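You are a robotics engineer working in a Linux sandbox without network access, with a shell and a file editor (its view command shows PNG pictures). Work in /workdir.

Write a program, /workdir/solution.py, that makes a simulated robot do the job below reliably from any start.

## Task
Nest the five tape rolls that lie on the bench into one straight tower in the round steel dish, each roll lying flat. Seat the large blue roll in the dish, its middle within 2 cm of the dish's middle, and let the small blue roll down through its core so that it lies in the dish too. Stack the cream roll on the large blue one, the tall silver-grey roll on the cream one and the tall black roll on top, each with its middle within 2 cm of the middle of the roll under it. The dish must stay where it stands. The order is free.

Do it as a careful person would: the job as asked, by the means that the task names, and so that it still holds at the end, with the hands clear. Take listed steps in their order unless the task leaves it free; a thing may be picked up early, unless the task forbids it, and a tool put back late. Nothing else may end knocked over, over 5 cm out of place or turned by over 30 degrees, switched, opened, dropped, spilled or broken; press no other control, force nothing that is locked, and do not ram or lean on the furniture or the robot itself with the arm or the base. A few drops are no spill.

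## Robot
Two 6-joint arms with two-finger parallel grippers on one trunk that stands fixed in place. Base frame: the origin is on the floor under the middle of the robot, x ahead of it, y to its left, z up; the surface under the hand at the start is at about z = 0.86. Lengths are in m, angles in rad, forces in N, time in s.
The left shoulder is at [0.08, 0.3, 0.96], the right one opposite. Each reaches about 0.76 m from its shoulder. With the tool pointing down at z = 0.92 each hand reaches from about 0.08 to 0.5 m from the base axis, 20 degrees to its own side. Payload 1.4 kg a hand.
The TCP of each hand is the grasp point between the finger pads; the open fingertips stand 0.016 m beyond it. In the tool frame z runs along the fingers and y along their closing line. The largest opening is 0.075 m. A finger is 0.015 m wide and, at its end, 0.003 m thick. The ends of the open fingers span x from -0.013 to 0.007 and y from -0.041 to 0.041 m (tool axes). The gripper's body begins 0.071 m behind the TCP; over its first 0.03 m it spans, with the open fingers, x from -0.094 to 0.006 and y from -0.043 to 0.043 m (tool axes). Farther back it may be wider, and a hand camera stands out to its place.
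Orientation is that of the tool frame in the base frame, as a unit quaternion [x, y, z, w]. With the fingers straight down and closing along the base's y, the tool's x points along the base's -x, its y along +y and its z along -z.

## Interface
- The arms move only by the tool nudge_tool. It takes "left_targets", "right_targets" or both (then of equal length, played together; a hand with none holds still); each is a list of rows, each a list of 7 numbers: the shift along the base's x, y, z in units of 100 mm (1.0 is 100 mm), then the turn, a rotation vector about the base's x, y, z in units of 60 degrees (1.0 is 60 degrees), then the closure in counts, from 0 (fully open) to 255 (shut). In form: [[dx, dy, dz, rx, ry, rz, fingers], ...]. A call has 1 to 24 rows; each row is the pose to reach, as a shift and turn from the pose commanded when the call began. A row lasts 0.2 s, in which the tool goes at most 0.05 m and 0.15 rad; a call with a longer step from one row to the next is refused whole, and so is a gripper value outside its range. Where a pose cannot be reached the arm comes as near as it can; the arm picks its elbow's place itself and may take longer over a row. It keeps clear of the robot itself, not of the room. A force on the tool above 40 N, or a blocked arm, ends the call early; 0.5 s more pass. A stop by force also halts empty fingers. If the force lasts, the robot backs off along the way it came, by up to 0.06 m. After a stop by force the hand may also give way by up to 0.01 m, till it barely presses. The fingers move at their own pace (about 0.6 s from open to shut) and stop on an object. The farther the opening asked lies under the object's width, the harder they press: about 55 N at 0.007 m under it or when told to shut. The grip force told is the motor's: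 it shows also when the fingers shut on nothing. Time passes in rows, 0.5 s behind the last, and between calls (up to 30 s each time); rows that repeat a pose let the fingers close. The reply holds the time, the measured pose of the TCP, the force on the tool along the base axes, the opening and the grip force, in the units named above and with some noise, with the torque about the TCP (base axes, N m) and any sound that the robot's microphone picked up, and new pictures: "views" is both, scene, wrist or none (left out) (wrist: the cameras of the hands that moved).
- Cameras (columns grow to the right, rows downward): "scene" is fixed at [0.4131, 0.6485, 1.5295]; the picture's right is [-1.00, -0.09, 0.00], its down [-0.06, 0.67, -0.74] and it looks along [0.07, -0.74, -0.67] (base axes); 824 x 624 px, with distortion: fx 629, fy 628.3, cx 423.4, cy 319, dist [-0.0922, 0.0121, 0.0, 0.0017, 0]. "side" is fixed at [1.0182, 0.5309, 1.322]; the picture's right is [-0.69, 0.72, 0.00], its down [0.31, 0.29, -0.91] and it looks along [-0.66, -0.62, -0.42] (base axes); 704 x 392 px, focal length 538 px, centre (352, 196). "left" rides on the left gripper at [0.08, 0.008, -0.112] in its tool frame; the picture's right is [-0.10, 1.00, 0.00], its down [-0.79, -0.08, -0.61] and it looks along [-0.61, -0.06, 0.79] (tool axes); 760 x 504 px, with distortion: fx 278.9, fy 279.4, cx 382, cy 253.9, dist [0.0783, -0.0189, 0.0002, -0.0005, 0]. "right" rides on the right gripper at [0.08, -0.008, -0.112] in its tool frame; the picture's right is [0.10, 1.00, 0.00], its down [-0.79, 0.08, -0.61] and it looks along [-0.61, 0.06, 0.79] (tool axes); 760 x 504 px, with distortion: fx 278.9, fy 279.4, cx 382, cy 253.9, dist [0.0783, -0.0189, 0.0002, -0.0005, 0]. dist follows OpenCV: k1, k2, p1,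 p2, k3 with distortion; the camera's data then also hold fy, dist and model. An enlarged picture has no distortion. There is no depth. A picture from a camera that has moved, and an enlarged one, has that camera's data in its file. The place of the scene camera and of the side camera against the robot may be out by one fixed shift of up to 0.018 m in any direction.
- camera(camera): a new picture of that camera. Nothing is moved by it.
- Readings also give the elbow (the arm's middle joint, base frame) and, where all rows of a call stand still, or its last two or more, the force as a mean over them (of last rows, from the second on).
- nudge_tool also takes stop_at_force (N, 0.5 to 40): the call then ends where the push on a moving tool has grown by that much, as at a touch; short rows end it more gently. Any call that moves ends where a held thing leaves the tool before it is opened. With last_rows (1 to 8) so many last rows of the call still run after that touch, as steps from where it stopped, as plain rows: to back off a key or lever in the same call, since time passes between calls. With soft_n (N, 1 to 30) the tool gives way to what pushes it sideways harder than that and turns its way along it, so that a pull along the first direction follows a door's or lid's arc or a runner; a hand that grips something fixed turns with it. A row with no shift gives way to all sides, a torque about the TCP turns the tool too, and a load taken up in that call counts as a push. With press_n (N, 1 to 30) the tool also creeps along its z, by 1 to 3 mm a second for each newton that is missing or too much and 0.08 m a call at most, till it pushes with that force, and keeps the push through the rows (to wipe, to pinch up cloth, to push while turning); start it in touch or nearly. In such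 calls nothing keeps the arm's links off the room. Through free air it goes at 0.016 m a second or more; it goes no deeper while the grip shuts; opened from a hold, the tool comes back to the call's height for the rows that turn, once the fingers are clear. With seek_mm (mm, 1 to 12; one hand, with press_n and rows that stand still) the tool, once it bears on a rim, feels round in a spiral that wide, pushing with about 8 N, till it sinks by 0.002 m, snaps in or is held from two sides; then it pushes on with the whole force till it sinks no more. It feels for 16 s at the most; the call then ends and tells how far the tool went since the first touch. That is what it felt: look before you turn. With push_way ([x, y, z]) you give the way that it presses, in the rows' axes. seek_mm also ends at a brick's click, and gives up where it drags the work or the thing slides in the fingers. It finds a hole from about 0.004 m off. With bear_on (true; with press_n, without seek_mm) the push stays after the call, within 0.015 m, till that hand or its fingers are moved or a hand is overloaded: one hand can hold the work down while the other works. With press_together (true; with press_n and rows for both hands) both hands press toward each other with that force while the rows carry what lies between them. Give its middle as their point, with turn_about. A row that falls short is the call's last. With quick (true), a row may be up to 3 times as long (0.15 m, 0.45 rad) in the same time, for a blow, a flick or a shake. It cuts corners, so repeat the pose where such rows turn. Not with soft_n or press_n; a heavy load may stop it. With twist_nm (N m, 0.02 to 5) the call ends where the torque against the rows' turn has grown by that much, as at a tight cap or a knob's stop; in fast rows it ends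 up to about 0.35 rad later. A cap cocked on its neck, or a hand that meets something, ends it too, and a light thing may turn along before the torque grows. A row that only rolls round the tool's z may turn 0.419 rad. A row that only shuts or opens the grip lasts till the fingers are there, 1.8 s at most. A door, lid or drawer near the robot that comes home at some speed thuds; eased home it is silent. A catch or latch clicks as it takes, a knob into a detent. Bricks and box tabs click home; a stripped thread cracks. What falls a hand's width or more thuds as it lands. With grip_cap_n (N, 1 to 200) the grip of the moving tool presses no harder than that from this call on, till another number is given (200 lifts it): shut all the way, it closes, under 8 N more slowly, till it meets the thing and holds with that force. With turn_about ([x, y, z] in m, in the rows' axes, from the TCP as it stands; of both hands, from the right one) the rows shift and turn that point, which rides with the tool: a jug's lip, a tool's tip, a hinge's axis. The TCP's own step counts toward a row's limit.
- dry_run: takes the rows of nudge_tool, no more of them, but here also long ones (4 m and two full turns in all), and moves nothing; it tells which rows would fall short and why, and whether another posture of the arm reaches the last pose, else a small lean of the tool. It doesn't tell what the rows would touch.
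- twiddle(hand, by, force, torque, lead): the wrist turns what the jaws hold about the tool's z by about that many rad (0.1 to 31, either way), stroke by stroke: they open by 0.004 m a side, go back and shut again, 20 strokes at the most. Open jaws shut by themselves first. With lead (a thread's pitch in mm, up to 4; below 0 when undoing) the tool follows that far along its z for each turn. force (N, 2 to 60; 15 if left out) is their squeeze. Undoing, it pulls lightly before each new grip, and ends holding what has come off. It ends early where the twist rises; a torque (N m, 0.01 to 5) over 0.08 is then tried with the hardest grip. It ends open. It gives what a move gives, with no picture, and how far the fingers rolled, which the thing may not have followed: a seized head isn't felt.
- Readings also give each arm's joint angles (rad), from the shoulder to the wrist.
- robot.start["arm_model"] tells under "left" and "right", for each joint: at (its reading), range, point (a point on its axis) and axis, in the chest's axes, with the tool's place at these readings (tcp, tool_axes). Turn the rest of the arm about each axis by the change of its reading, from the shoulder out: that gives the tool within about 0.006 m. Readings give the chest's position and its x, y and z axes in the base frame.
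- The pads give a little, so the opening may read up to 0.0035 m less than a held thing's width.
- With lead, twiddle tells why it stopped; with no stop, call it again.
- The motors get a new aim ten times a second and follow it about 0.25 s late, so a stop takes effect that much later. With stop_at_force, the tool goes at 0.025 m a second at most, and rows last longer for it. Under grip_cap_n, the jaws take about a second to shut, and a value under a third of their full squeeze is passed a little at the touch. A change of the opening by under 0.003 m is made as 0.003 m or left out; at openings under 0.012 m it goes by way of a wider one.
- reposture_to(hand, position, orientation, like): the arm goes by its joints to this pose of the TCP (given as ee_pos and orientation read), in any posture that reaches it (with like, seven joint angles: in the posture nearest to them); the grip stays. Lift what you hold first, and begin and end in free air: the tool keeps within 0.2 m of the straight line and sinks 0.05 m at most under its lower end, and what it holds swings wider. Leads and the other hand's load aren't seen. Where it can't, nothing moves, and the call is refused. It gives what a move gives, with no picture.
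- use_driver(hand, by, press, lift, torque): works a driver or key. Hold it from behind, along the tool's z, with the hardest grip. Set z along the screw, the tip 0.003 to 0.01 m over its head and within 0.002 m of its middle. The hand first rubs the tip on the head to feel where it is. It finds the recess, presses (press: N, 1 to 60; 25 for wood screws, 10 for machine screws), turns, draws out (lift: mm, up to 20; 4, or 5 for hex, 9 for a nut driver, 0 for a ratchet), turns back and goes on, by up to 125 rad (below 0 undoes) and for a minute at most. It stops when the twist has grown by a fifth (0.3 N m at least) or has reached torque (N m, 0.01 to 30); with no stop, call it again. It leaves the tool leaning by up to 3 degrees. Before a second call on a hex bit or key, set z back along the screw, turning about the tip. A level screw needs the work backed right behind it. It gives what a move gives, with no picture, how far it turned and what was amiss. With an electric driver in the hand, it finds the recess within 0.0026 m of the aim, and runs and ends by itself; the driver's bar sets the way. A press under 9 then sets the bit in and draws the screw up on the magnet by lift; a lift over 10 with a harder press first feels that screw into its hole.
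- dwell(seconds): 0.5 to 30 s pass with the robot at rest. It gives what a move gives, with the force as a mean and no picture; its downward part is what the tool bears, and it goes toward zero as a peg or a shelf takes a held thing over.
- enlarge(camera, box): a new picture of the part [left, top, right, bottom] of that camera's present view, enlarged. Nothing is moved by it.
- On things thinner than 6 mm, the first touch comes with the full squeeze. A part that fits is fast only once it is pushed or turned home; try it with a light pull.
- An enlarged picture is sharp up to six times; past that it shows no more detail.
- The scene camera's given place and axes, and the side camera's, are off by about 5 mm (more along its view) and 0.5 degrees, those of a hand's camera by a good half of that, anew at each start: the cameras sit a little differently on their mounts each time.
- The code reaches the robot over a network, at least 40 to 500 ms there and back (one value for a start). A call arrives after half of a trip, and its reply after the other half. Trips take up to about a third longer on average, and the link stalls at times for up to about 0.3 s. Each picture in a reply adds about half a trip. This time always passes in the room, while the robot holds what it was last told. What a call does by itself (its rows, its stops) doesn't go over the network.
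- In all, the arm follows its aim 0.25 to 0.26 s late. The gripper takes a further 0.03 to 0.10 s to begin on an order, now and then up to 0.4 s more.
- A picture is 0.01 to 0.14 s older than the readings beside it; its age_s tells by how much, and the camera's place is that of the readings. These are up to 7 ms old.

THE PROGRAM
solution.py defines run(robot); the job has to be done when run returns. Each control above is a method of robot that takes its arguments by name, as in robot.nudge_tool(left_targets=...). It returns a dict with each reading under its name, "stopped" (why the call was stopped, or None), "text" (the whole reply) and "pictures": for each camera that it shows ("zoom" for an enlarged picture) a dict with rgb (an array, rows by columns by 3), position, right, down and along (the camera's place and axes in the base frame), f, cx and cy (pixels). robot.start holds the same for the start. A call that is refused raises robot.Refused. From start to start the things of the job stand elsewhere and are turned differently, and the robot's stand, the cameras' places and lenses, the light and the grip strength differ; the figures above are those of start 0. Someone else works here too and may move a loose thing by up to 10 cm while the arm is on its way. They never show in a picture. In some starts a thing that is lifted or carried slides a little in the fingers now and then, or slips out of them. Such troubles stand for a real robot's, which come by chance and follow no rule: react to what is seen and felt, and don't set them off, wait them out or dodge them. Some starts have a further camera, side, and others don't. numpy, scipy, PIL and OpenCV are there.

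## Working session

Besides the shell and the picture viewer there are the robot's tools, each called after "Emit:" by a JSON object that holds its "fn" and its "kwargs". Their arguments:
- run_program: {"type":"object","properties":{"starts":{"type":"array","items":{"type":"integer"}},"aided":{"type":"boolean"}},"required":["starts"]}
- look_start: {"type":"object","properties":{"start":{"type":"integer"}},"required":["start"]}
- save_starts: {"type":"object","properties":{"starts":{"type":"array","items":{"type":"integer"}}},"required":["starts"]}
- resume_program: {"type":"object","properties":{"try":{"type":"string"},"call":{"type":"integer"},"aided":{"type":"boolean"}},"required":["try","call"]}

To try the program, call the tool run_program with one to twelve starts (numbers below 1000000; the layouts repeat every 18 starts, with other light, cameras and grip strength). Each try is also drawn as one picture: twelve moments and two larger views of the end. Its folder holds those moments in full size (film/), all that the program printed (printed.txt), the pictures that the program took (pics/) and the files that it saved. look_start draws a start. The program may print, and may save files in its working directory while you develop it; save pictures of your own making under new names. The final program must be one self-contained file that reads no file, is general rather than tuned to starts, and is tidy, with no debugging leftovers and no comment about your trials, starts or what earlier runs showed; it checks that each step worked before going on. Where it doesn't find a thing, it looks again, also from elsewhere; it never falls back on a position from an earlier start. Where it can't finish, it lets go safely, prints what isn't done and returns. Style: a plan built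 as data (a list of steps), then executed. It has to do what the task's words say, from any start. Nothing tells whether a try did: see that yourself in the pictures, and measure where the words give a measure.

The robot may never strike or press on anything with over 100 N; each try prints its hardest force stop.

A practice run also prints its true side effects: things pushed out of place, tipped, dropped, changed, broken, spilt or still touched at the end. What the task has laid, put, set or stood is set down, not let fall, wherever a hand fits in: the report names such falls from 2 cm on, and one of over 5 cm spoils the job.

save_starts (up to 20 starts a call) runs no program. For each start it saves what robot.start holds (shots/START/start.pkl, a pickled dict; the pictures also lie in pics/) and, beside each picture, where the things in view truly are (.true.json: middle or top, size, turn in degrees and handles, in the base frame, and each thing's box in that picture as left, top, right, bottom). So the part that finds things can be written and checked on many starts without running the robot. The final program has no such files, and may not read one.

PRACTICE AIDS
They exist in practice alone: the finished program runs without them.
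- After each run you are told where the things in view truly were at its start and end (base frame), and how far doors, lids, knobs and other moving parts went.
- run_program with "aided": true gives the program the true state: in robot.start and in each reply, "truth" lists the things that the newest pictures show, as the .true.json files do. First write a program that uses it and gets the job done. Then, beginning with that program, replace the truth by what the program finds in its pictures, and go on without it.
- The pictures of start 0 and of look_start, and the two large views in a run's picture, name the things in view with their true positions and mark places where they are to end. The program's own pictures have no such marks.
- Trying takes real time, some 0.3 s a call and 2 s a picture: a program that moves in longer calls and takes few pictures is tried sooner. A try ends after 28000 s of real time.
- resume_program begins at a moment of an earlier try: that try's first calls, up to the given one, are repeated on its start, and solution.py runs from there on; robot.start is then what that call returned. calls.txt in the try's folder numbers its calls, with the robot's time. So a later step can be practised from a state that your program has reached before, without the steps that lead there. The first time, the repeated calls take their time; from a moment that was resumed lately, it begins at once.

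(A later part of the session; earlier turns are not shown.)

Emit:
{"fn": "run_program", "kwargs": {"starts": [0], "aided": true}}

```text
start 0: the program ran to its end; ended at 24 s after 18 calls; force stops 0; side effects: none; picture: runs/002_start0/film.png
truly, at the start (base frame, m): masking tape middle [0.469, -0.22, 0.872], turned -84.0 degrees; screw dish middle [0.529, 0.066, 0.881], turned -74.0 degrees; insulating tape middle [0.649, -0.248, 0.869], turned -144.0 degrees; masking tape middle [0.466, 0.264, 0.872], turned -89.0 degrees; duct tape middle [0.61, 0.28, 0.884], turned -90.0 degrees; duct tape middle [0.542, -0.375, 0.884], turned -81.0 degrees; 3 x 10 mm flange screw middle [0.735, -0.173, 0.863], turned 41.0 degrees; push rivet middle [0.724, -0.144, 0.863], turned -37.0 degrees; wire basket middle [0.535, 0.59, 0.897], turned -90.0 degrees; drip tray middle [0.535, 0.59, 0.868], turned -90.0 degrees; 3 x 6 mm countersunk screw middle [0.698, -0.073, 0.862], turned 124.0 degrees; 3 x 8 mm tapping screw middle [0.706, -0.075, 0.862], turned -160.0 degrees; 3 x 6 mm tapping screw middle [0.703, -0.066, 0.862], turned -22.0 degrees; 3.5 x 10 mm tapping screw middle [0.717, -0.079, 0.862], turned 167.0 degrees; universal joint middle [0.756, -0.141, 0.867], turned 86.0 degrees; 3 x 8 mm tapping screw middle [0.702, -0.048, 0.862], turned 169.0 degrees
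truly, at the end (base frame, m): masking tape middle [0.469, -0.22, 0.872], turned -84.0 degrees; screw dish middle [0.529, 0.066, 0.881], turned -74.0 degrees; insulating tape middle [0.649, -0.248, 0.869], turned -144.0 degrees; masking tape middle [0.466, 0.264, 0.872], turned -89.0 degrees; duct tape middle [0.61, 0.28, 0.884], turned -90.0 degrees; duct tape middle [0.542, -0.375, 0.884], turned -81.0 degrees; stripped tape transport middle [0.715, 0.05, 0.868], turned -87.0 degrees; catch block middle [0.733, -0.052, 0.864], turned -74.0 degrees; drive pulley middle [0.7, 0.135, 0.867], turned -90.0 degrees; push rivet middle [0.724, -0.144, 0.863], turned -37.0 degrees; wire basket middle [0.535, 0.59, 0.897], turned -90.0 degrees; drip tray middle [0.535, 0.59, 0.868], turned -90.0 degrees; channel bracket middle [0.759, -0.031, 0.864], turned -81.0 degrees; 4.5 x 6 mm washer screw middle [0.747, -0.117, 0.866], turned -127.0 degrees; 5 x 6 mm washer screw middle [0.753, -0.108, 0.865], turned -167.0 degrees; catch block middle [0.764, -0.067, 0.864], turned 70.0 degrees
truly, parts that move: joint cross turns from -40 (shut) to 40 (open) degrees: -30.9 at the start, -30.9 to -30.9 on the way, -30.9 at the end
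he shoulder); short by 0.097 m and 0.0 rad; no clear posture reaches the last pose from here)', 'truth': [{'name': 'masking tape', 'centre': [0.469, -0.22, 0.872], 'size': [0.112, 0.112, 0.025], 'yaw': -84.0, 'tilt': 0, 'foot_top_z': [0.86, 0.885]}, {'name': 'screw dish', 'centre': [0.529, 0.066, 0.881], 'size': [0.15, 0.146, 0.042], 'yaw': -74.0, 'tilt': 0, 'foot_top_z': [0.86, 0.902]}, {'name': 'insulating tape', 'centre': [0.649, -0.248, 0.869], 'size': [0.062, 0.062, 0.019], 'yaw': -144.0, 'tilt': 0, 'foot_top_z': [0.86, 0.879]}, {'name': 'masking tape', 'centre': [0.466, 0.264, 0.872], 'size': [0.112, 0.112, 0.025], 'yaw': -89.0, 'tilt': 0, 'foot_top_z': [0.86, 0.885]}, {'name': 'duct tape', 'centre': [0.61, 0.28, 0.884], 'size': [0.115, 0.115, 0.048], 'yaw': -90.0, 'tilt': 0, 'foot_top_z': [0.86, 0.908]}, {'name': 'duct tape', 'centre': [0.542, -0.375, 0.884], 'size': [0.115, 0.115, 0.048], 'yaw': -81.0, 'tilt': 0, 'foot_top_z': [0.86, 0.908]}, {'name': 'stripped tape transport', 'centre': [0.715, 0.05, 0.868], 'size': [0.08, 0.104, 0.016], 'yaw': -87.0, 'tilt': 0, 'foot_top_z': [0.86, 0.876]}, {'name': 'catch block', 'centre': [0.733, -0.052, 0.864], 'size': [0.016, 0.012, 0.008], 'yaw': -74.0, 'tilt': 0, 'foot_top_z': [0.86, 0.868]}, {'name': 'drive pulley', 'centre': [0.7, 0.135, 0.867], 'size': [0.039, 0.039, 0.014], 'yaw': -90.0, 'tilt': 0, 'foot_top_z': [0.86, 0.874]}, {'name': 'push rivet', 'centre': [0.724, -0.144, 0.863], 'size': [0.006, 0.006, 0.015], 'yaw': -37.0, 'tilt': 104, 'foot_top_z': [0.858, 0.868]}, {'name': 'wire basket', 'centre': [0.535, 0.59, 0.897], 'size': [0.115, 0.072, 0.067], 'yaw': -90.0, 'tilt': 0, 'foot_top_z': [0.864, 0.931], 'handles': [[0.535, 0.59, 0.928]]}, {'name': 'drip tray', 'centre': [0.535, 0.59, 0.868], 'size': [0.17, 0.12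, 0.016], 'yaw': -90.0, 'tilt': 0, 'foot_top_z': [0.86, 0.876]}, {'name': 'channel bracket', 'centre': [0.759, -0.031, 0.864], 'size': [0.034, 0.029, 0.008], 'yaw': -81.0, 'tilt': 0, 'foot_top_z': [0.86, 0.868]}, {'name': '4.5 x 6 mm washer screw', 'centre': [0.747, -0.117, 0.866], 'size': [0.01, 0.01, 0.011], 'yaw': -127.0, 'tilt': 59, 'foot_top_z': [0.858, 0.873]}, {'name': '5 x 6 mm washer screw', 'centre': [0.753, -0.108, 0.865], 'size': [0.011, 0.011, 0.011], 'yaw': -167.0, 'tilt': 90, 'foot_top_z': [0.86, 0.871]}, {'name': 'catch block', 'centre': [0.764, -0.067, 0.864], 'size': [0.017, 0.009, 0.008], 'yaw': 70.0, 'tilt': 0, 'foot_top_z': [0.86, 0.868]}], 'pictures': {}}
## cam taken
```

```bash
cd /workdir; ls -R runs/002_start0 | head -70; cat runs/002_start0/calls.txt | cut -c1-200; grep -v "^left_\|^chest" runs/002_start0/printed.txt | cut -c1-420 | sed -n '1,3p;50,200p'
```

```text
runs/002_start0:
calls.txt
film
film.png
log.pkl
pics
printed.txt
solution.py

runs/002_start0/film:
00_0s.png
01_0s.png
02_7s.png
03_7s.png
04_13s.png
05_13s.png
06_18s.png
07_18s.png
08_23s.png
09_23s.png
10_24s.png
11_24s.png

runs/002_start0/pics:
000_left.json
000_left.png
000_right.json
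000_right.png
000_scene.json
000_scene.png
000_side.json
000_side.png
005_zoom.json
005_zoom.png
006_zoom.json
006_zoom.png
007_zoom.json
007_zoom.png
008_zoom.json
008_zoom.png
009_zoom.json
009_zoom.png
010_zoom.json
010_zoom.png
011_zoom.json
011_zoom.png
012_right.json
012_right.png
013_right.json
013_right.png
015_right.json
015_right.png
016_right.json
016_right.png
018_right.json
018_right.png
019_right.json
019_right.png
019_scene.json
019_scene.png
021_right.json
021_right.png
1 1.9 s nudge_tool
2 4.0 s nudge_tool
3 6.8 s nudge_tool
4 7.0 s enlarge
5 7.4 s enlarge
6 7.8 s enlarge
7 8.2 s enlarge
8 8.7 s enlarge
9 9.1 s enlarge
10 9.4 s enlarge
11 11.0 s nudge_tool
12 13.3 s nudge_tool
13 15.4 s nudge_tool
14 18.4 s nudge_tool
15 20.4 s nudge_tool
16 22.8 s nudge_tool
17 23.4 s dry_run
18 23.7 s camera
/workdir/runs/002_start0 3.13.15 (main, Aug  5 2026, 12:25:43) [GCC 15.3.0] ['.link', 'solution.py', 'printed.txt', 'pics'] ['Refused', 'start']
## start t: 0.0
right_ee_pos: [0.3983, -0.3027, 0.8849]
## zoom 4.98 times; it has an f, cx and cy of its own
## zoom 5.52 times; it has an f, cx and cy of its own
## zoom 9.10 times; it has an f, cx and cy of its own
## zoom 4.61 times; it has an f, cx and cy of its own
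## move t: 11.0
right_ee_pos: [0.4066, -0.2532, 1.004]
right_orientation: [-0.066, 0.998, -0.001, 0.004]
right_force: [-8.1, -1.1, -3.3]
right_ft_torque: [0.01, -0.06, 0.06]
right_finger_gap: 0.0751
right_finger_force: 0.0
right_joint angles: [0.134, 0.49, 0.0, 1.114, 1.527, 1.573, 0.002]
right_elbow: [0.2029, -0.2811, 1.1931]
right hand out of reach, approached as far as the arm can: row 3 (row 3: joint 4 at its end (1 is at the shoulder); short by 0.026 m and 0.07 rad)
right joints allow a turn about the tool's z of: [2.094, -2.094]
err [-13.4 -53.2   4. ] [-0.05 -0.47 -7.43]
## move t: 13.3
right_ee_pos: [0.4734, -0.1592, 0.9739]
right_orientation: [-0.127, 0.97, 0.03, 0.207]
right_force: [5.2, 0.8, 1.8]
right_mean force: [6.71, 1.62, 1.8]
right_ft_torque: [0.03, 0.06, 0.04]
right_finger_gap: 0.0751
right_finger_force: 0.2
right_joint angles: [0.33, 0.417, 0.0, 1.356, 0.949, 1.595, 0.065]
right_elbow: [0.18, -0.2591, 1.201]
right joints allow a turn about the tool's z of: [1.92, -2.094]
err [ 3.4  0.8 -6.1] [ 0.09  0.92 -0.01]
## move t: 15.4
right_ee_pos: [0.5485, -0.1978, 0.9794]
right_orientation: [-0.118, 0.917, 0.046, 0.379]
right_force: [4.3, 1.1, 1.4]
right_mean force: [4.09, 1.41, 0.88]
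right_ft_torque: [0.0, 0.04, -0.06]
right_finger_gap: 0.0751
right_finger_force: 0.0
right_joint angles: [0.197, 0.349, 0.0, 1.571, 0.438, 1.536, -0.044]
right_elbow: [0.168, -0.2783, 1.2081]
right joints allow a turn about the tool's z of: [2.094, -1.92]
err [-1.5  2.2 -0.6] [-0.31  0.05 -0.46]
## move t: 18.4
right_ee_pos: [0.4679, -0.001, 1.0075]
right_orientation: [-0.293, 0.917, 0.085, 0.257]
right_force: [-5.2, -4.7, -2.2]
right_mean force: [-6.17, -4.69, -3.78]
right_ft_torque: [0.04, -0.06, 0.07]
right_finger_gap: 0.0751
right_finger_force: 0.1
right_joint angles: [0.632, 0.618, 0.0, 0.951, 1.023, 1.574, 0.014]
right_elbow: [0.1991, -0.198, 1.1751]
right joints allow a turn about the tool's z of: [2.094, -2.094]
err [-2.1 -1.   7.5] [ 1.06 -0.98  0.52]
## move t: 20.4
right_ee_pos: [0.5196, 0.0494, 0.9839]
right_orientation: [-0.276, 0.882, 0.114, 0.365]
right_force: [-5.8, -5.0, -0.5]
right_mean force: [-1.27, -1.63, 0.64]
right_ft_torque: [0.03, 0.01, 0.06]
right_finger_gap: 0.0751
right_finger_force: 0.2
right_joint angles: [0.656, 0.686, 0.0, 1.044, 0.627, 1.606, 0.035]
right_elbow: [0.208, -0.1859, 1.164]
right joints allow a turn about the tool's z of: [1.92, -2.094]
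err [-0.4 -0.6  3.9] [-0.04  0.02 -0.26]
## move t: 22.8
right_ee_pos: [0.4369, -0.018, 0.9866]
right_orientation: [-0.09, 0.989, 0.034, 0.113]
right_force: [-0.2, -0.9, -0.6]
right_ft_torque: [-0.01, -0.04, 0.08]
right_finger_gap: 0.0751
right_finger_force: 0.0
right_joint angles: [0.623, 0.88, 0.0, 0.515, 1.515, 1.627, 0.435]
right_elbow: [0.241, -0.1702, 1.1281]
right hand out of reach, approached as far as the arm can: row 8 (row 8: joint 4 at its end (1 is at the shoulder); short by 0.014 m and 0.087 rad)
right joints allow a turn about the tool's z of: [1.571, -0.175]
err [ 36.9  32.  -13.4] [  3.91 -13.    10.35]
{'stopped': None, 'text': 'right hand would fall short: row 1, 2 (row 1: joint 4 at its end (1 is at the shoulder); short by 0.097 m and 0.0 rad; no clear posture reaches the last pose from here)', 'right hand would fall short': 'row 1, 2 (row 1: joint 4 at its end (1 is at the shoulder); short by 0.097 m and 0.0 rad; no clear posture reaches the last pose from here)', 'truth': [{'name': 'masking tape', 'centre': [0.
## cam taken
```

```bash
cd /workdir/runs/002_start0/pics; cat > /workdir/dev/mont.py <<'E'
import sys, cv2, numpy as np
out=sys.argv[1]; cols=int(sys.argv[2]); w=int(sys.argv[3]); fs=sys.argv[4:]
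ims=[]
for f in fs:
    im=cv2.imread(f); im=cv2.resize(im,(w,int(im.shape[0]*w/im.shape[1])),interpolation=cv2.INTER_AREA if w<im.shape[1] else cv2.INTER_CUBIC)
    cv2.putText(im,'/'.join(f.split('/')[-3:]).replace('pics/','')[-34:],(3,14),0,.45,(0,255,0),1); ims.append(im)
h=max(i.shape[0] for i in ims)
ims=[np.pad(i,((0,h-i.shape[0]),(0,0),(0,0))) for i in ims]
while len(ims)%cols: ims.append(ims[0]*0)
cv2.imwrite(out,np.vstack([np.hstack(ims[i:i+cols]) for i in range(0,len(ims),cols)]))
E
python3 /workdir/dev/mont.py /workdir/m0.png 3 560 005_zoom.png 006_zoom.png 007_zoom.png 008_zoom.png 010_zoom.png 011_zoom.png; python3 /workdir/dev/mont.py /workdir/m1.png 2 760 012_right.png 013_right.png 015_right.png 016_right.png 018_right.png 019_right.png; cat 005_zoom.json
```

```text
{"position": [0.4131, 0.6485, 1.5295], "right": [-0.9955, -0.0949, 0.0], "down": [-0.0636, 0.6676, -0.7418], "along": [0.0704, -0.7384, -0.6707], "f": 3908.8, "cx": 620.9, "cy": -37.2, "age_s": 0.027}
```

View /workdir/m0.png

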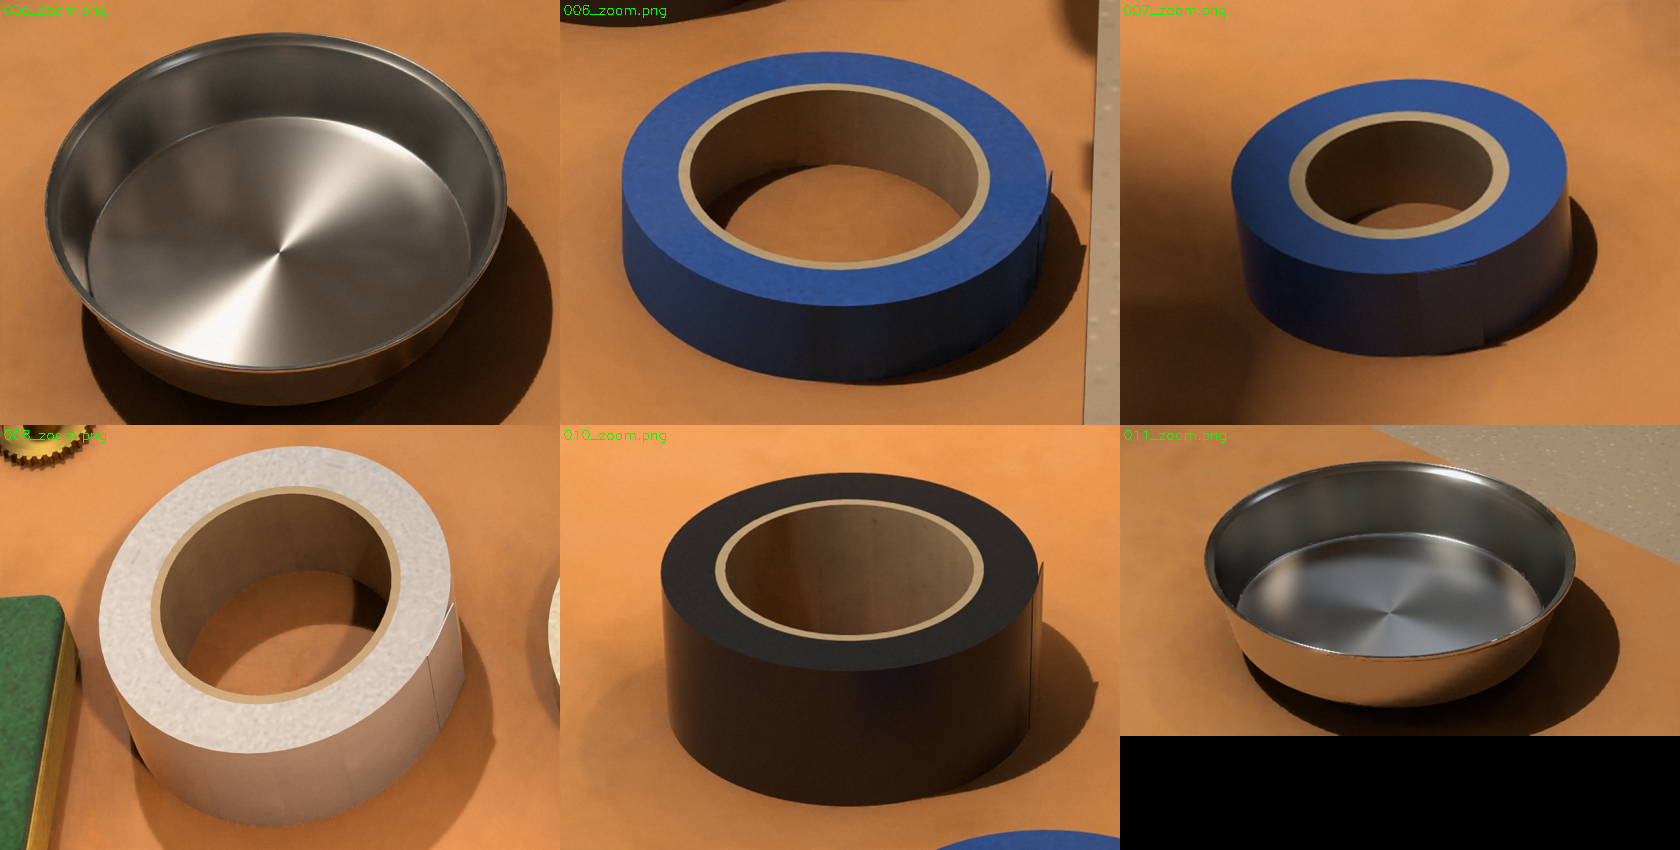

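View /workdir/m1.png

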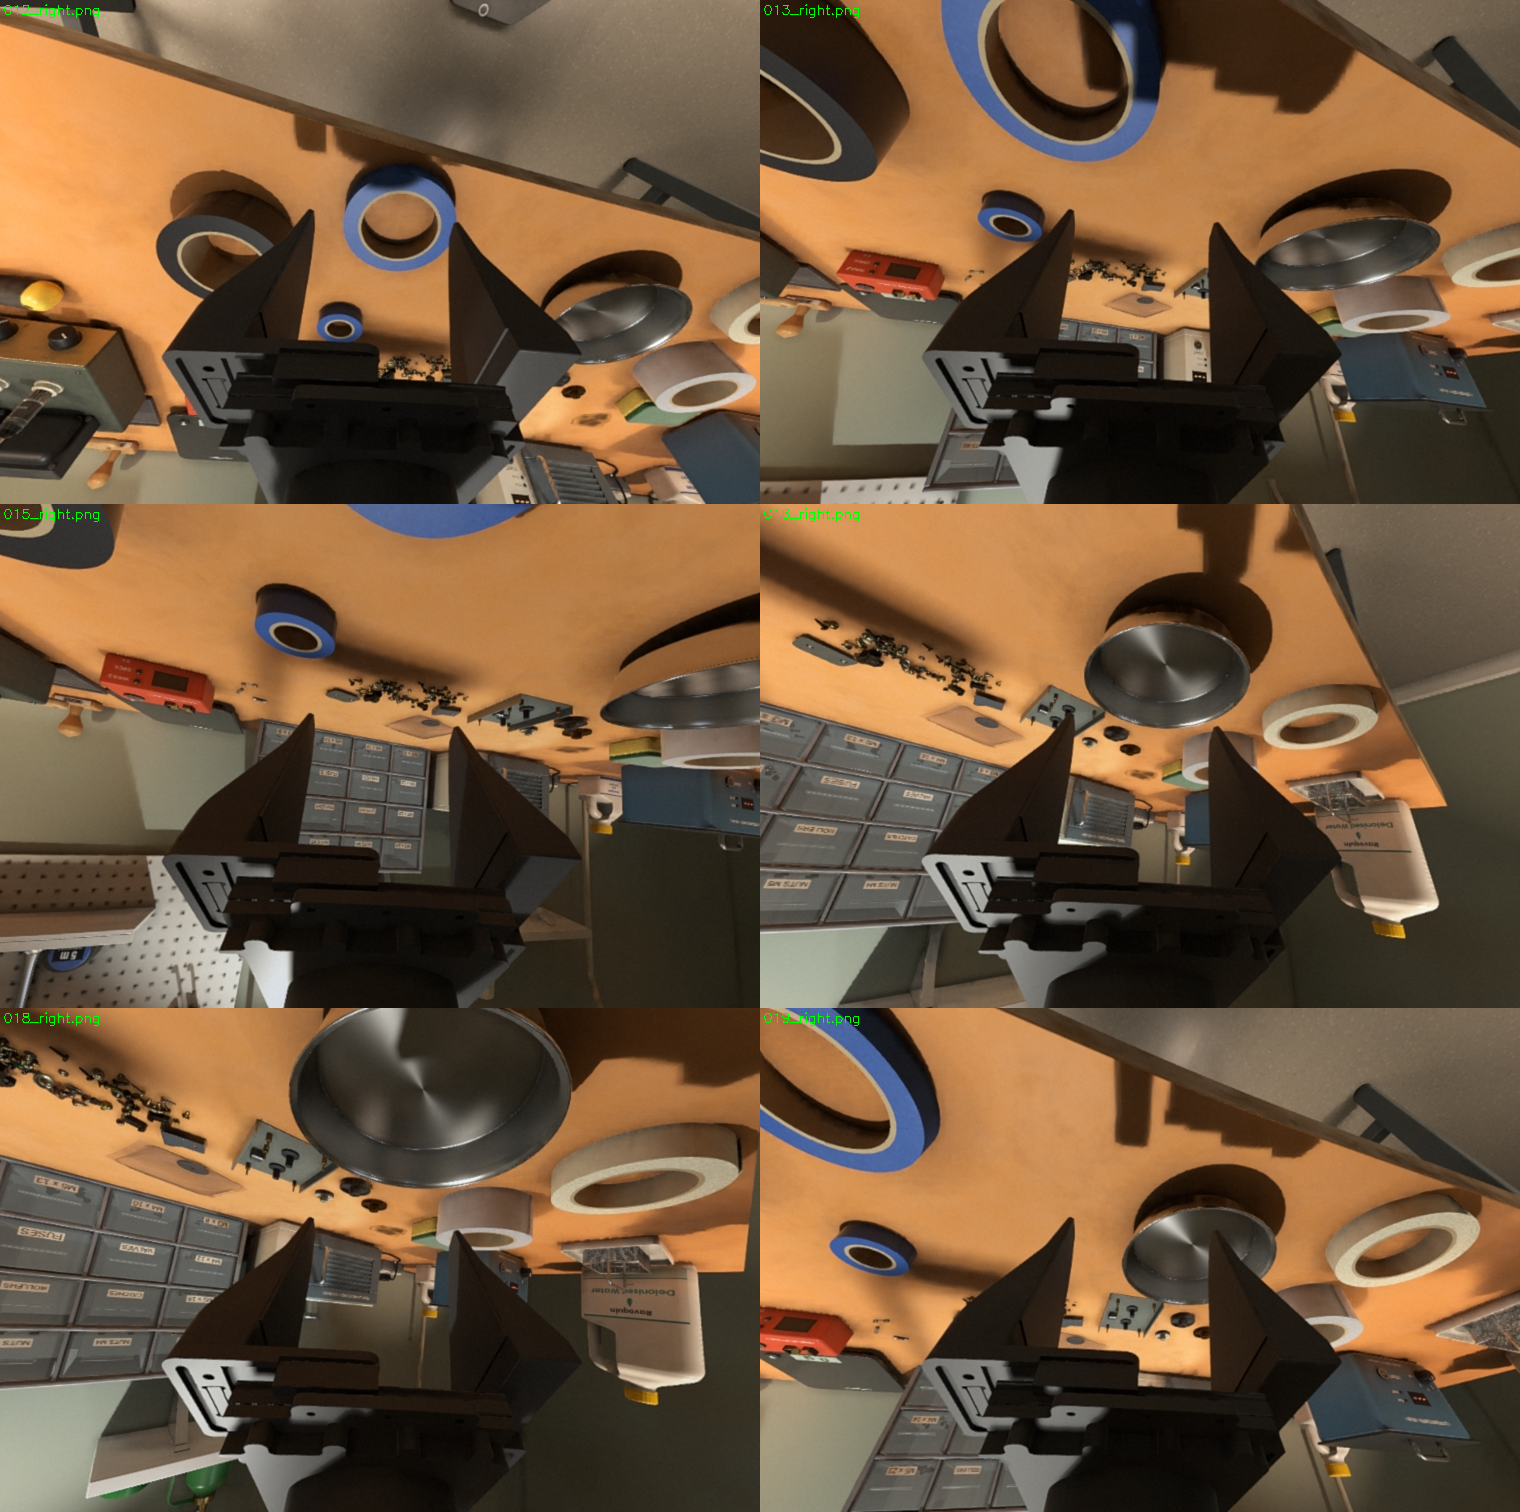

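```bash
cd /workdir; cat > dev/explib.py <<'E'
import pickle, numpy as np, os, sys
from scipy.spatial.transform import Rotation as Rot
LOG=[]
def ori(az,th):
    return Rot.from_euler('z',az,degrees=True)*Rot.from_euler('y',-th,degrees=True)*Rot.from_quat([0,1,0,0])
class X:
    def __init__(s,robot):
        s.robot=robot; s.r=dict(robot.start); s.grip={'left':0,'right':0}; s.rec('start',robot.start)
        s.cmd={h:s.pose(h) for h in s.grip}
    def rec(s,tag,r,show=False):
        LOG.append((tag,r))
        s.r.update({k:v for k,v in r.items() if k.startswith(('left','right','t'))})
        if show: print('##',tag,r.get('text',''))
        if r.get('stopped'): print('STOP',tag,r['stopped'],r['text'])
        return r
    def pose(s,h):
        return np.array(s.r[h+'_ee_pos']),Rot.from_quat(s.r[h+'_orientation'])
    def move(s,h,p,R,g=None,views='none',tag='move',rel_cmd=False,step=.03,hold=2,**kw):
        p0,R0=s.cmd[h] if rel_cmd else s.pose(h)
        if g is not None: s.grip[h]=g
        dp=np.array(p)-p0; dr=(R*R0.inv()).as_rotvec()
        n=int(min(24-hold,max(2,np.ceil(np.linalg.norm(dp)/step),np.ceil(np.linalg.norm(dr)/.1))))
        rows=[[*(dp*k/n*10),*(dr*k/n/(np.pi/3)),s.grip[h]] for k in range(1,n+1)]
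        rows+= [rows[-1]]*hold
        kw[h+'_targets']=[[float(x) for x in r] for r in rows]
        if views!='none': kw['views']=views
        r=s.rec(tag,s.robot.nudge_tool(**kw))
        s.cmd[h]=(s.cmd[h][0]+dp,Rot.from_rotvec(dr)*s.cmd[h][1])
        p1,R1=s.pose(h); print(tag,'t',r['t'],'p',np.round(p1,4),'err',np.round((p1-p)*1000,1),np.round(np.degrees((R1*R.inv()).as_rotvec()),2),'F',r[h+'_force'],r.get(h+'_mean force'),'gap',r[h+'_finger_gap'],r[h+'_finger_force'],[l for l in r['text'].split('\n') if not l.startswith(('left_','right_','chest','t:')) and 'allow a turn' not in l])
        return r
    def zoom(s,cam,box): return s.rec('zoom',s.robot.enlarge(camera=cam,box=[int(b) for b in box]))
    def save(s): pickle.dump(LOG,open('log.pkl','wb'))
def proj(pic,P):
    d=np.array(P)-pic['position']; z=d@pic['along']; return np.array([pic['cx']+pic['f']*(d@pic['right'])/z,pic['cy']+pic['f']*(d@pic['down'])/z])
E
cat dev/explib.py > solution.py; cat >> solution.py <<'E'
def run(robot):
    x=X(robot); sc=robot.start['pictures']['scene']
    p,R=x.pose('left'); x.move('left',p+[0,0,.08],R)
    P=np.array([.5,.25,1.13])
    x.move('left',[.42,.28,1.05],ori(0,45))
    v=P-[.04,0,0]-sc['position']; v/=np.linalg.norm(v)
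    z=np.array([1.,0,0]); z-=v*(v@z); z/=np.linalg.norm(z)
    for xx in (v,np.cross(v,z),-np.cross(v,z)):
        if xx[2]>0: continue
        R=Rot.from_matrix(np.array([xx,np.cross(z,xx),z]).T)
        for g in (0,255):
            x.move('left',P,R,g=g); x.move('left',P,R,g=g)
            c=proj(sc,P-z*.07)
            x.zoom('scene',[c[0]-130,c[1]-130,c[0]+130,c[1]+130])
            c=proj(sc,P-z*.02)
            x.zoom('scene',[c[0]-65,c[1]-65,c[0]+65,c[1]+65])
    for g in (0,64,128,160,192,224,255):
        x.move('left',P,R,g=g,hold=4,views='wrist')
    x.save()
E
```

```text
(no output)
```

Emit:
{"fn": "run_program", "kwargs": {"starts": [0]}}

```text
start 0: the program ran to its end; ended at 41 s after 25 calls; force stops 0; side effects: none; picture: runs/003_start0/film.png
truly, at the start (base frame, m): masking tape middle [0.469, -0.22, 0.872], turned -84.0 degrees; screw dish middle [0.529, 0.066, 0.881], turned -74.0 degrees; insulating tape middle [0.649, -0.248, 0.869], turned -144.0 degrees; masking tape middle [0.466, 0.264, 0.872], turned -89.0 degrees; duct tape middle [0.61, 0.28, 0.884], turned -90.0 degrees; duct tape middle [0.542, -0.375, 0.884], turned -81.0 degrees; 3 x 10 mm flange screw middle [0.735, -0.173, 0.863], turned 41.0 degrees; push rivet middle [0.724, -0.144, 0.863], turned -37.0 degrees; wire basket middle [0.535, 0.59, 0.897], turned -90.0 degrees; drip tray middle [0.535, 0.59, 0.868], turned -90.0 degrees; 3 x 6 mm countersunk screw middle [0.698, -0.073, 0.862], turned 124.0 degrees; 3 x 8 mm tapping screw middle [0.706, -0.075, 0.862], turned -160.0 degrees; 3 x 6 mm tapping screw middle [0.703, -0.066, 0.862], turned -22.0 degrees; 3.5 x 10 mm tapping screw middle [0.717, -0.079, 0.862], turned 167.0 degrees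; universal joint middle [0.756, -0.141, 0.867], turned 86.0 degrees; 3 x 8 mm tapping screw middle [0.702, -0.048, 0.862], turned 169.0 degrees
truly, at the end (base frame, m): masking tape middle [0.469, -0.22, 0.872], turned -84.0 degrees; screw dish middle [0.529, 0.066, 0.881], turned -74.0 degrees; insulating tape middle [0.649, -0.248, 0.869], turned -144.0 degrees; masking tape middle [0.466, 0.264, 0.872], turned -89.0 degrees; duct tape middle [0.61, 0.28, 0.884], turned -90.0 degrees; duct tape middle [0.542, -0.375, 0.884], turned -81.0 degrees; sponge middle [0.71, 0.33, 0.876]; drive pulley middle [0.7, 0.135, 0.867], turned -90.0 degrees; brass gear middle [0.73, 0.19, 0.866], turned -90.0 degrees; 3 x 6 mm countersunk screw middle [0.698, -0.073, 0.862], turned 124.0 degrees; 3 x 8 mm tapping screw middle [0.706, -0.075, 0.862], turned -160.0 degrees; 3.5 x 8 mm mushroom head screw middle [0.749, -0.153, 0.863], turned -58.0 degrees; 3 x 6 mm tapping screw middle [0.703, -0.066, 0.862], turned -22.0 degrees; 3.5 x 10 mm tapping screw middle [0.717, -0.079, 0.862], turned 167.0 degrees; universal joint middle [0.756, -0.141, 0.867], turned 86.0 degrees; 3 x 8 mm tapping screw middle [0.702, -0.048, 0.862], turned 169.0 degrees
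move t 1.8 p [0.3044 0.2993 0.9629] err [-1.3 -0.7 -2.9] [ 0.    0.69 -0.11] F [-0.7, 0.0, -2.5] [-0.69, 0.68, -1.79] gap 0.0751 0.0 []
move t 4.6 p [0.4213 0.2798 1.053 ] err [ 1.3 -0.2  3. ] [-0.02 -0.39 -0.26] F [2.3, 0.7, 2.1] [3.45, 0.43, 2.75] gap 0.0751 0.0 []
move t 8.1 p [0.4998 0.2511 1.1338] err [-0.2  1.1  3.8] [ 0.   -0.24  0.24] F [-0.6, 0.7, 2.4] [0.25, 0.71, 2.39] gap 0.0751 0.1 []
move t 9.7 p [0.5001 0.2498 1.131 ] err [ 0.1 -0.2  1. ] [-0.11 -0.28  0.34] F [-0.8, 0.7, 1.9] [-0.16, 0.92, 2.46] gap 0.0751 0.1 []
move t 12.2 p [0.4999 0.2488 1.1304] err [-0.1 -1.2  0.4] [ 0.08 -0.18 -0.05] F [0.3, 0.5, 2.0] [0.37, 0.11, 1.93] gap 0.0 42.5 []
move t 13.7 p [0.5004 0.2506 1.1298] err [ 0.4  0.6 -0.2] [ 0.   -0.15  0.03] F [-0.8, -1.1, 2.5] [-0.15, -0.32, 2.04] gap 0.0 42.9 []
move t 18.9 p [0.5002 0.2509 1.1273] err [ 0.2  0.9 -2.7] [-0.83  0.    0.85] F [-0.2, 0.8, 1.6] [0.02, 0.18, 2.33] gap 0.0745 0.2 []
move t 20.5 p [0.5006 0.25   1.1276] err [ 0.6  0.  -2.4] [0.03 0.05 0.19] F [1.4, 0.2, 0.2] [2.54, -0.97, 0.32] gap 0.0745 0.1 []
move t 22.8 p [0.5006 0.2491 1.1275] err [ 0.6 -0.9 -2.5] [ 0.37  0.11 -0.14] F [3.5, -0.8, -0.2] [3.05, -0.68, -0.91] gap 0.0 42.2 []
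move t 24.4 p [0.499  0.2501 1.1274] err [-1.   0.1 -2.6] [ 0.46  0.52 -0.05] F [1.0, -1.1, -1.0] [0.52, -0.61, -2.06] gap 0.0 42.5 []
move t 27.2 p [0.4994 0.2503 1.1293] err [-0.6  0.3 -0.7] [0.21 0.2  0.07] F [0.2, 0.7, -1.6] [-0.26, -0.35, -1.75] gap 0.0745 0.1 []
move t 29.3 p [0.4997 0.2499 1.1306] err [-0.3 -0.1  0.6] [0.03 0.12 0.04] F [-2.4, 0.5, -1.6] [-1.51, 0.21, -1.22] gap 0.0564 0.1 []
move t 31.5 p [0.4998 0.2501 1.1309] err [-0.2  0.1  0.9] [ 0.04 -0.03 -0.03] F [-0.9, -0.4, -2.3] [-1.89, 0.34, -1.56] gap 0.0375 0.0 []
move t 33.8 p [0.4998 0.2499 1.1311] err [-0.2 -0.1  1.1] [ 0.04 -0.03 -0.03] F [-1.9, -0.1, -0.6] [-1.53, 0.0, -0.08] gap 0.0284 0.1 []
move t 36.1 p [0.4997 0.2503 1.1313] err [-0.3  0.3  1.3] [-0.07 -0.14  0.01] F [-0.8, -0.5, 0.5] [-0.91, -0.17, 0.48] gap 0.0184 0.1 []
move t 38.2 p [0.5001 0.2497 1.1329] err [ 0.1 -0.3  2.9] [-0.13 -0.47 -0.04] F [-0.5, 0.0, 0.4] [-1.12, 0.25, 1.15] gap 0.0089 0.1 []
move t 40.3 p [0.5002 0.2499 1.1321] err [ 0.2 -0.1  2.1] [-0.39 -0.38 -0.09] F [-0.6, -0.5, 0.2] [-0.82, 0.25, 0.53] gap 0.0 42.4 []
```

```bash
cd /workdir; cat > dev/fing.py <<'E'
import pickle, numpy as np, cv2
from scipy.spatial.transform import Rotation as Rot
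L=pickle.load(open('runs/003_start0/log.pkl','rb'))
last=None; ims=[]
for tag,r in L:
    if 'left_ee_pos' in r: last=r
    if tag=='zoom':
        pic=r['pictures']['zoom']; p=np.array(last['left_ee_pos']); R=Rot.from_quat(last['left_orientation']).as_matrix()
        if pic['f']>2500: continue
        a=np.abs(R.T@pic['along']); u=R[:,1] if a[0]>a[1] else R[:,0]
        S=4000
        U,Z=np.meshgrid(np.arange(-.11,.09,1/S),np.arange(-.17,.03,1/S))
        P=p+U[...,None]*u+Z[...,None]*R[:,2]-pic['position']
        z=P@pic['along']; mx=pic['cx']+pic['f']*(P@pic['right'])/z; my=pic['cy']+pic['f']*(P@pic['down'])/z
        im=cv2.remap(pic['rgb'][:,:,::-1],mx.astype('f'),my.astype('f'),cv2.INTER_LINEAR)
        im=(255*(im/255.)**.6).astype('u1').copy()
        for k in range(0,800,40):
            for j in range(0,800,40): cv2.circle(im,(k,j),1,(0,255,0),-1)
        cv2.circle(im,(440,680),4,(0,0,255),1)
        ims.append(im)
cv2.imwrite('m0.png',np.vstack([np.hstack(ims[:2]),np.hstack(ims[2:4])]))
E
python3 dev/fing.py
```

```text
(no output)
```

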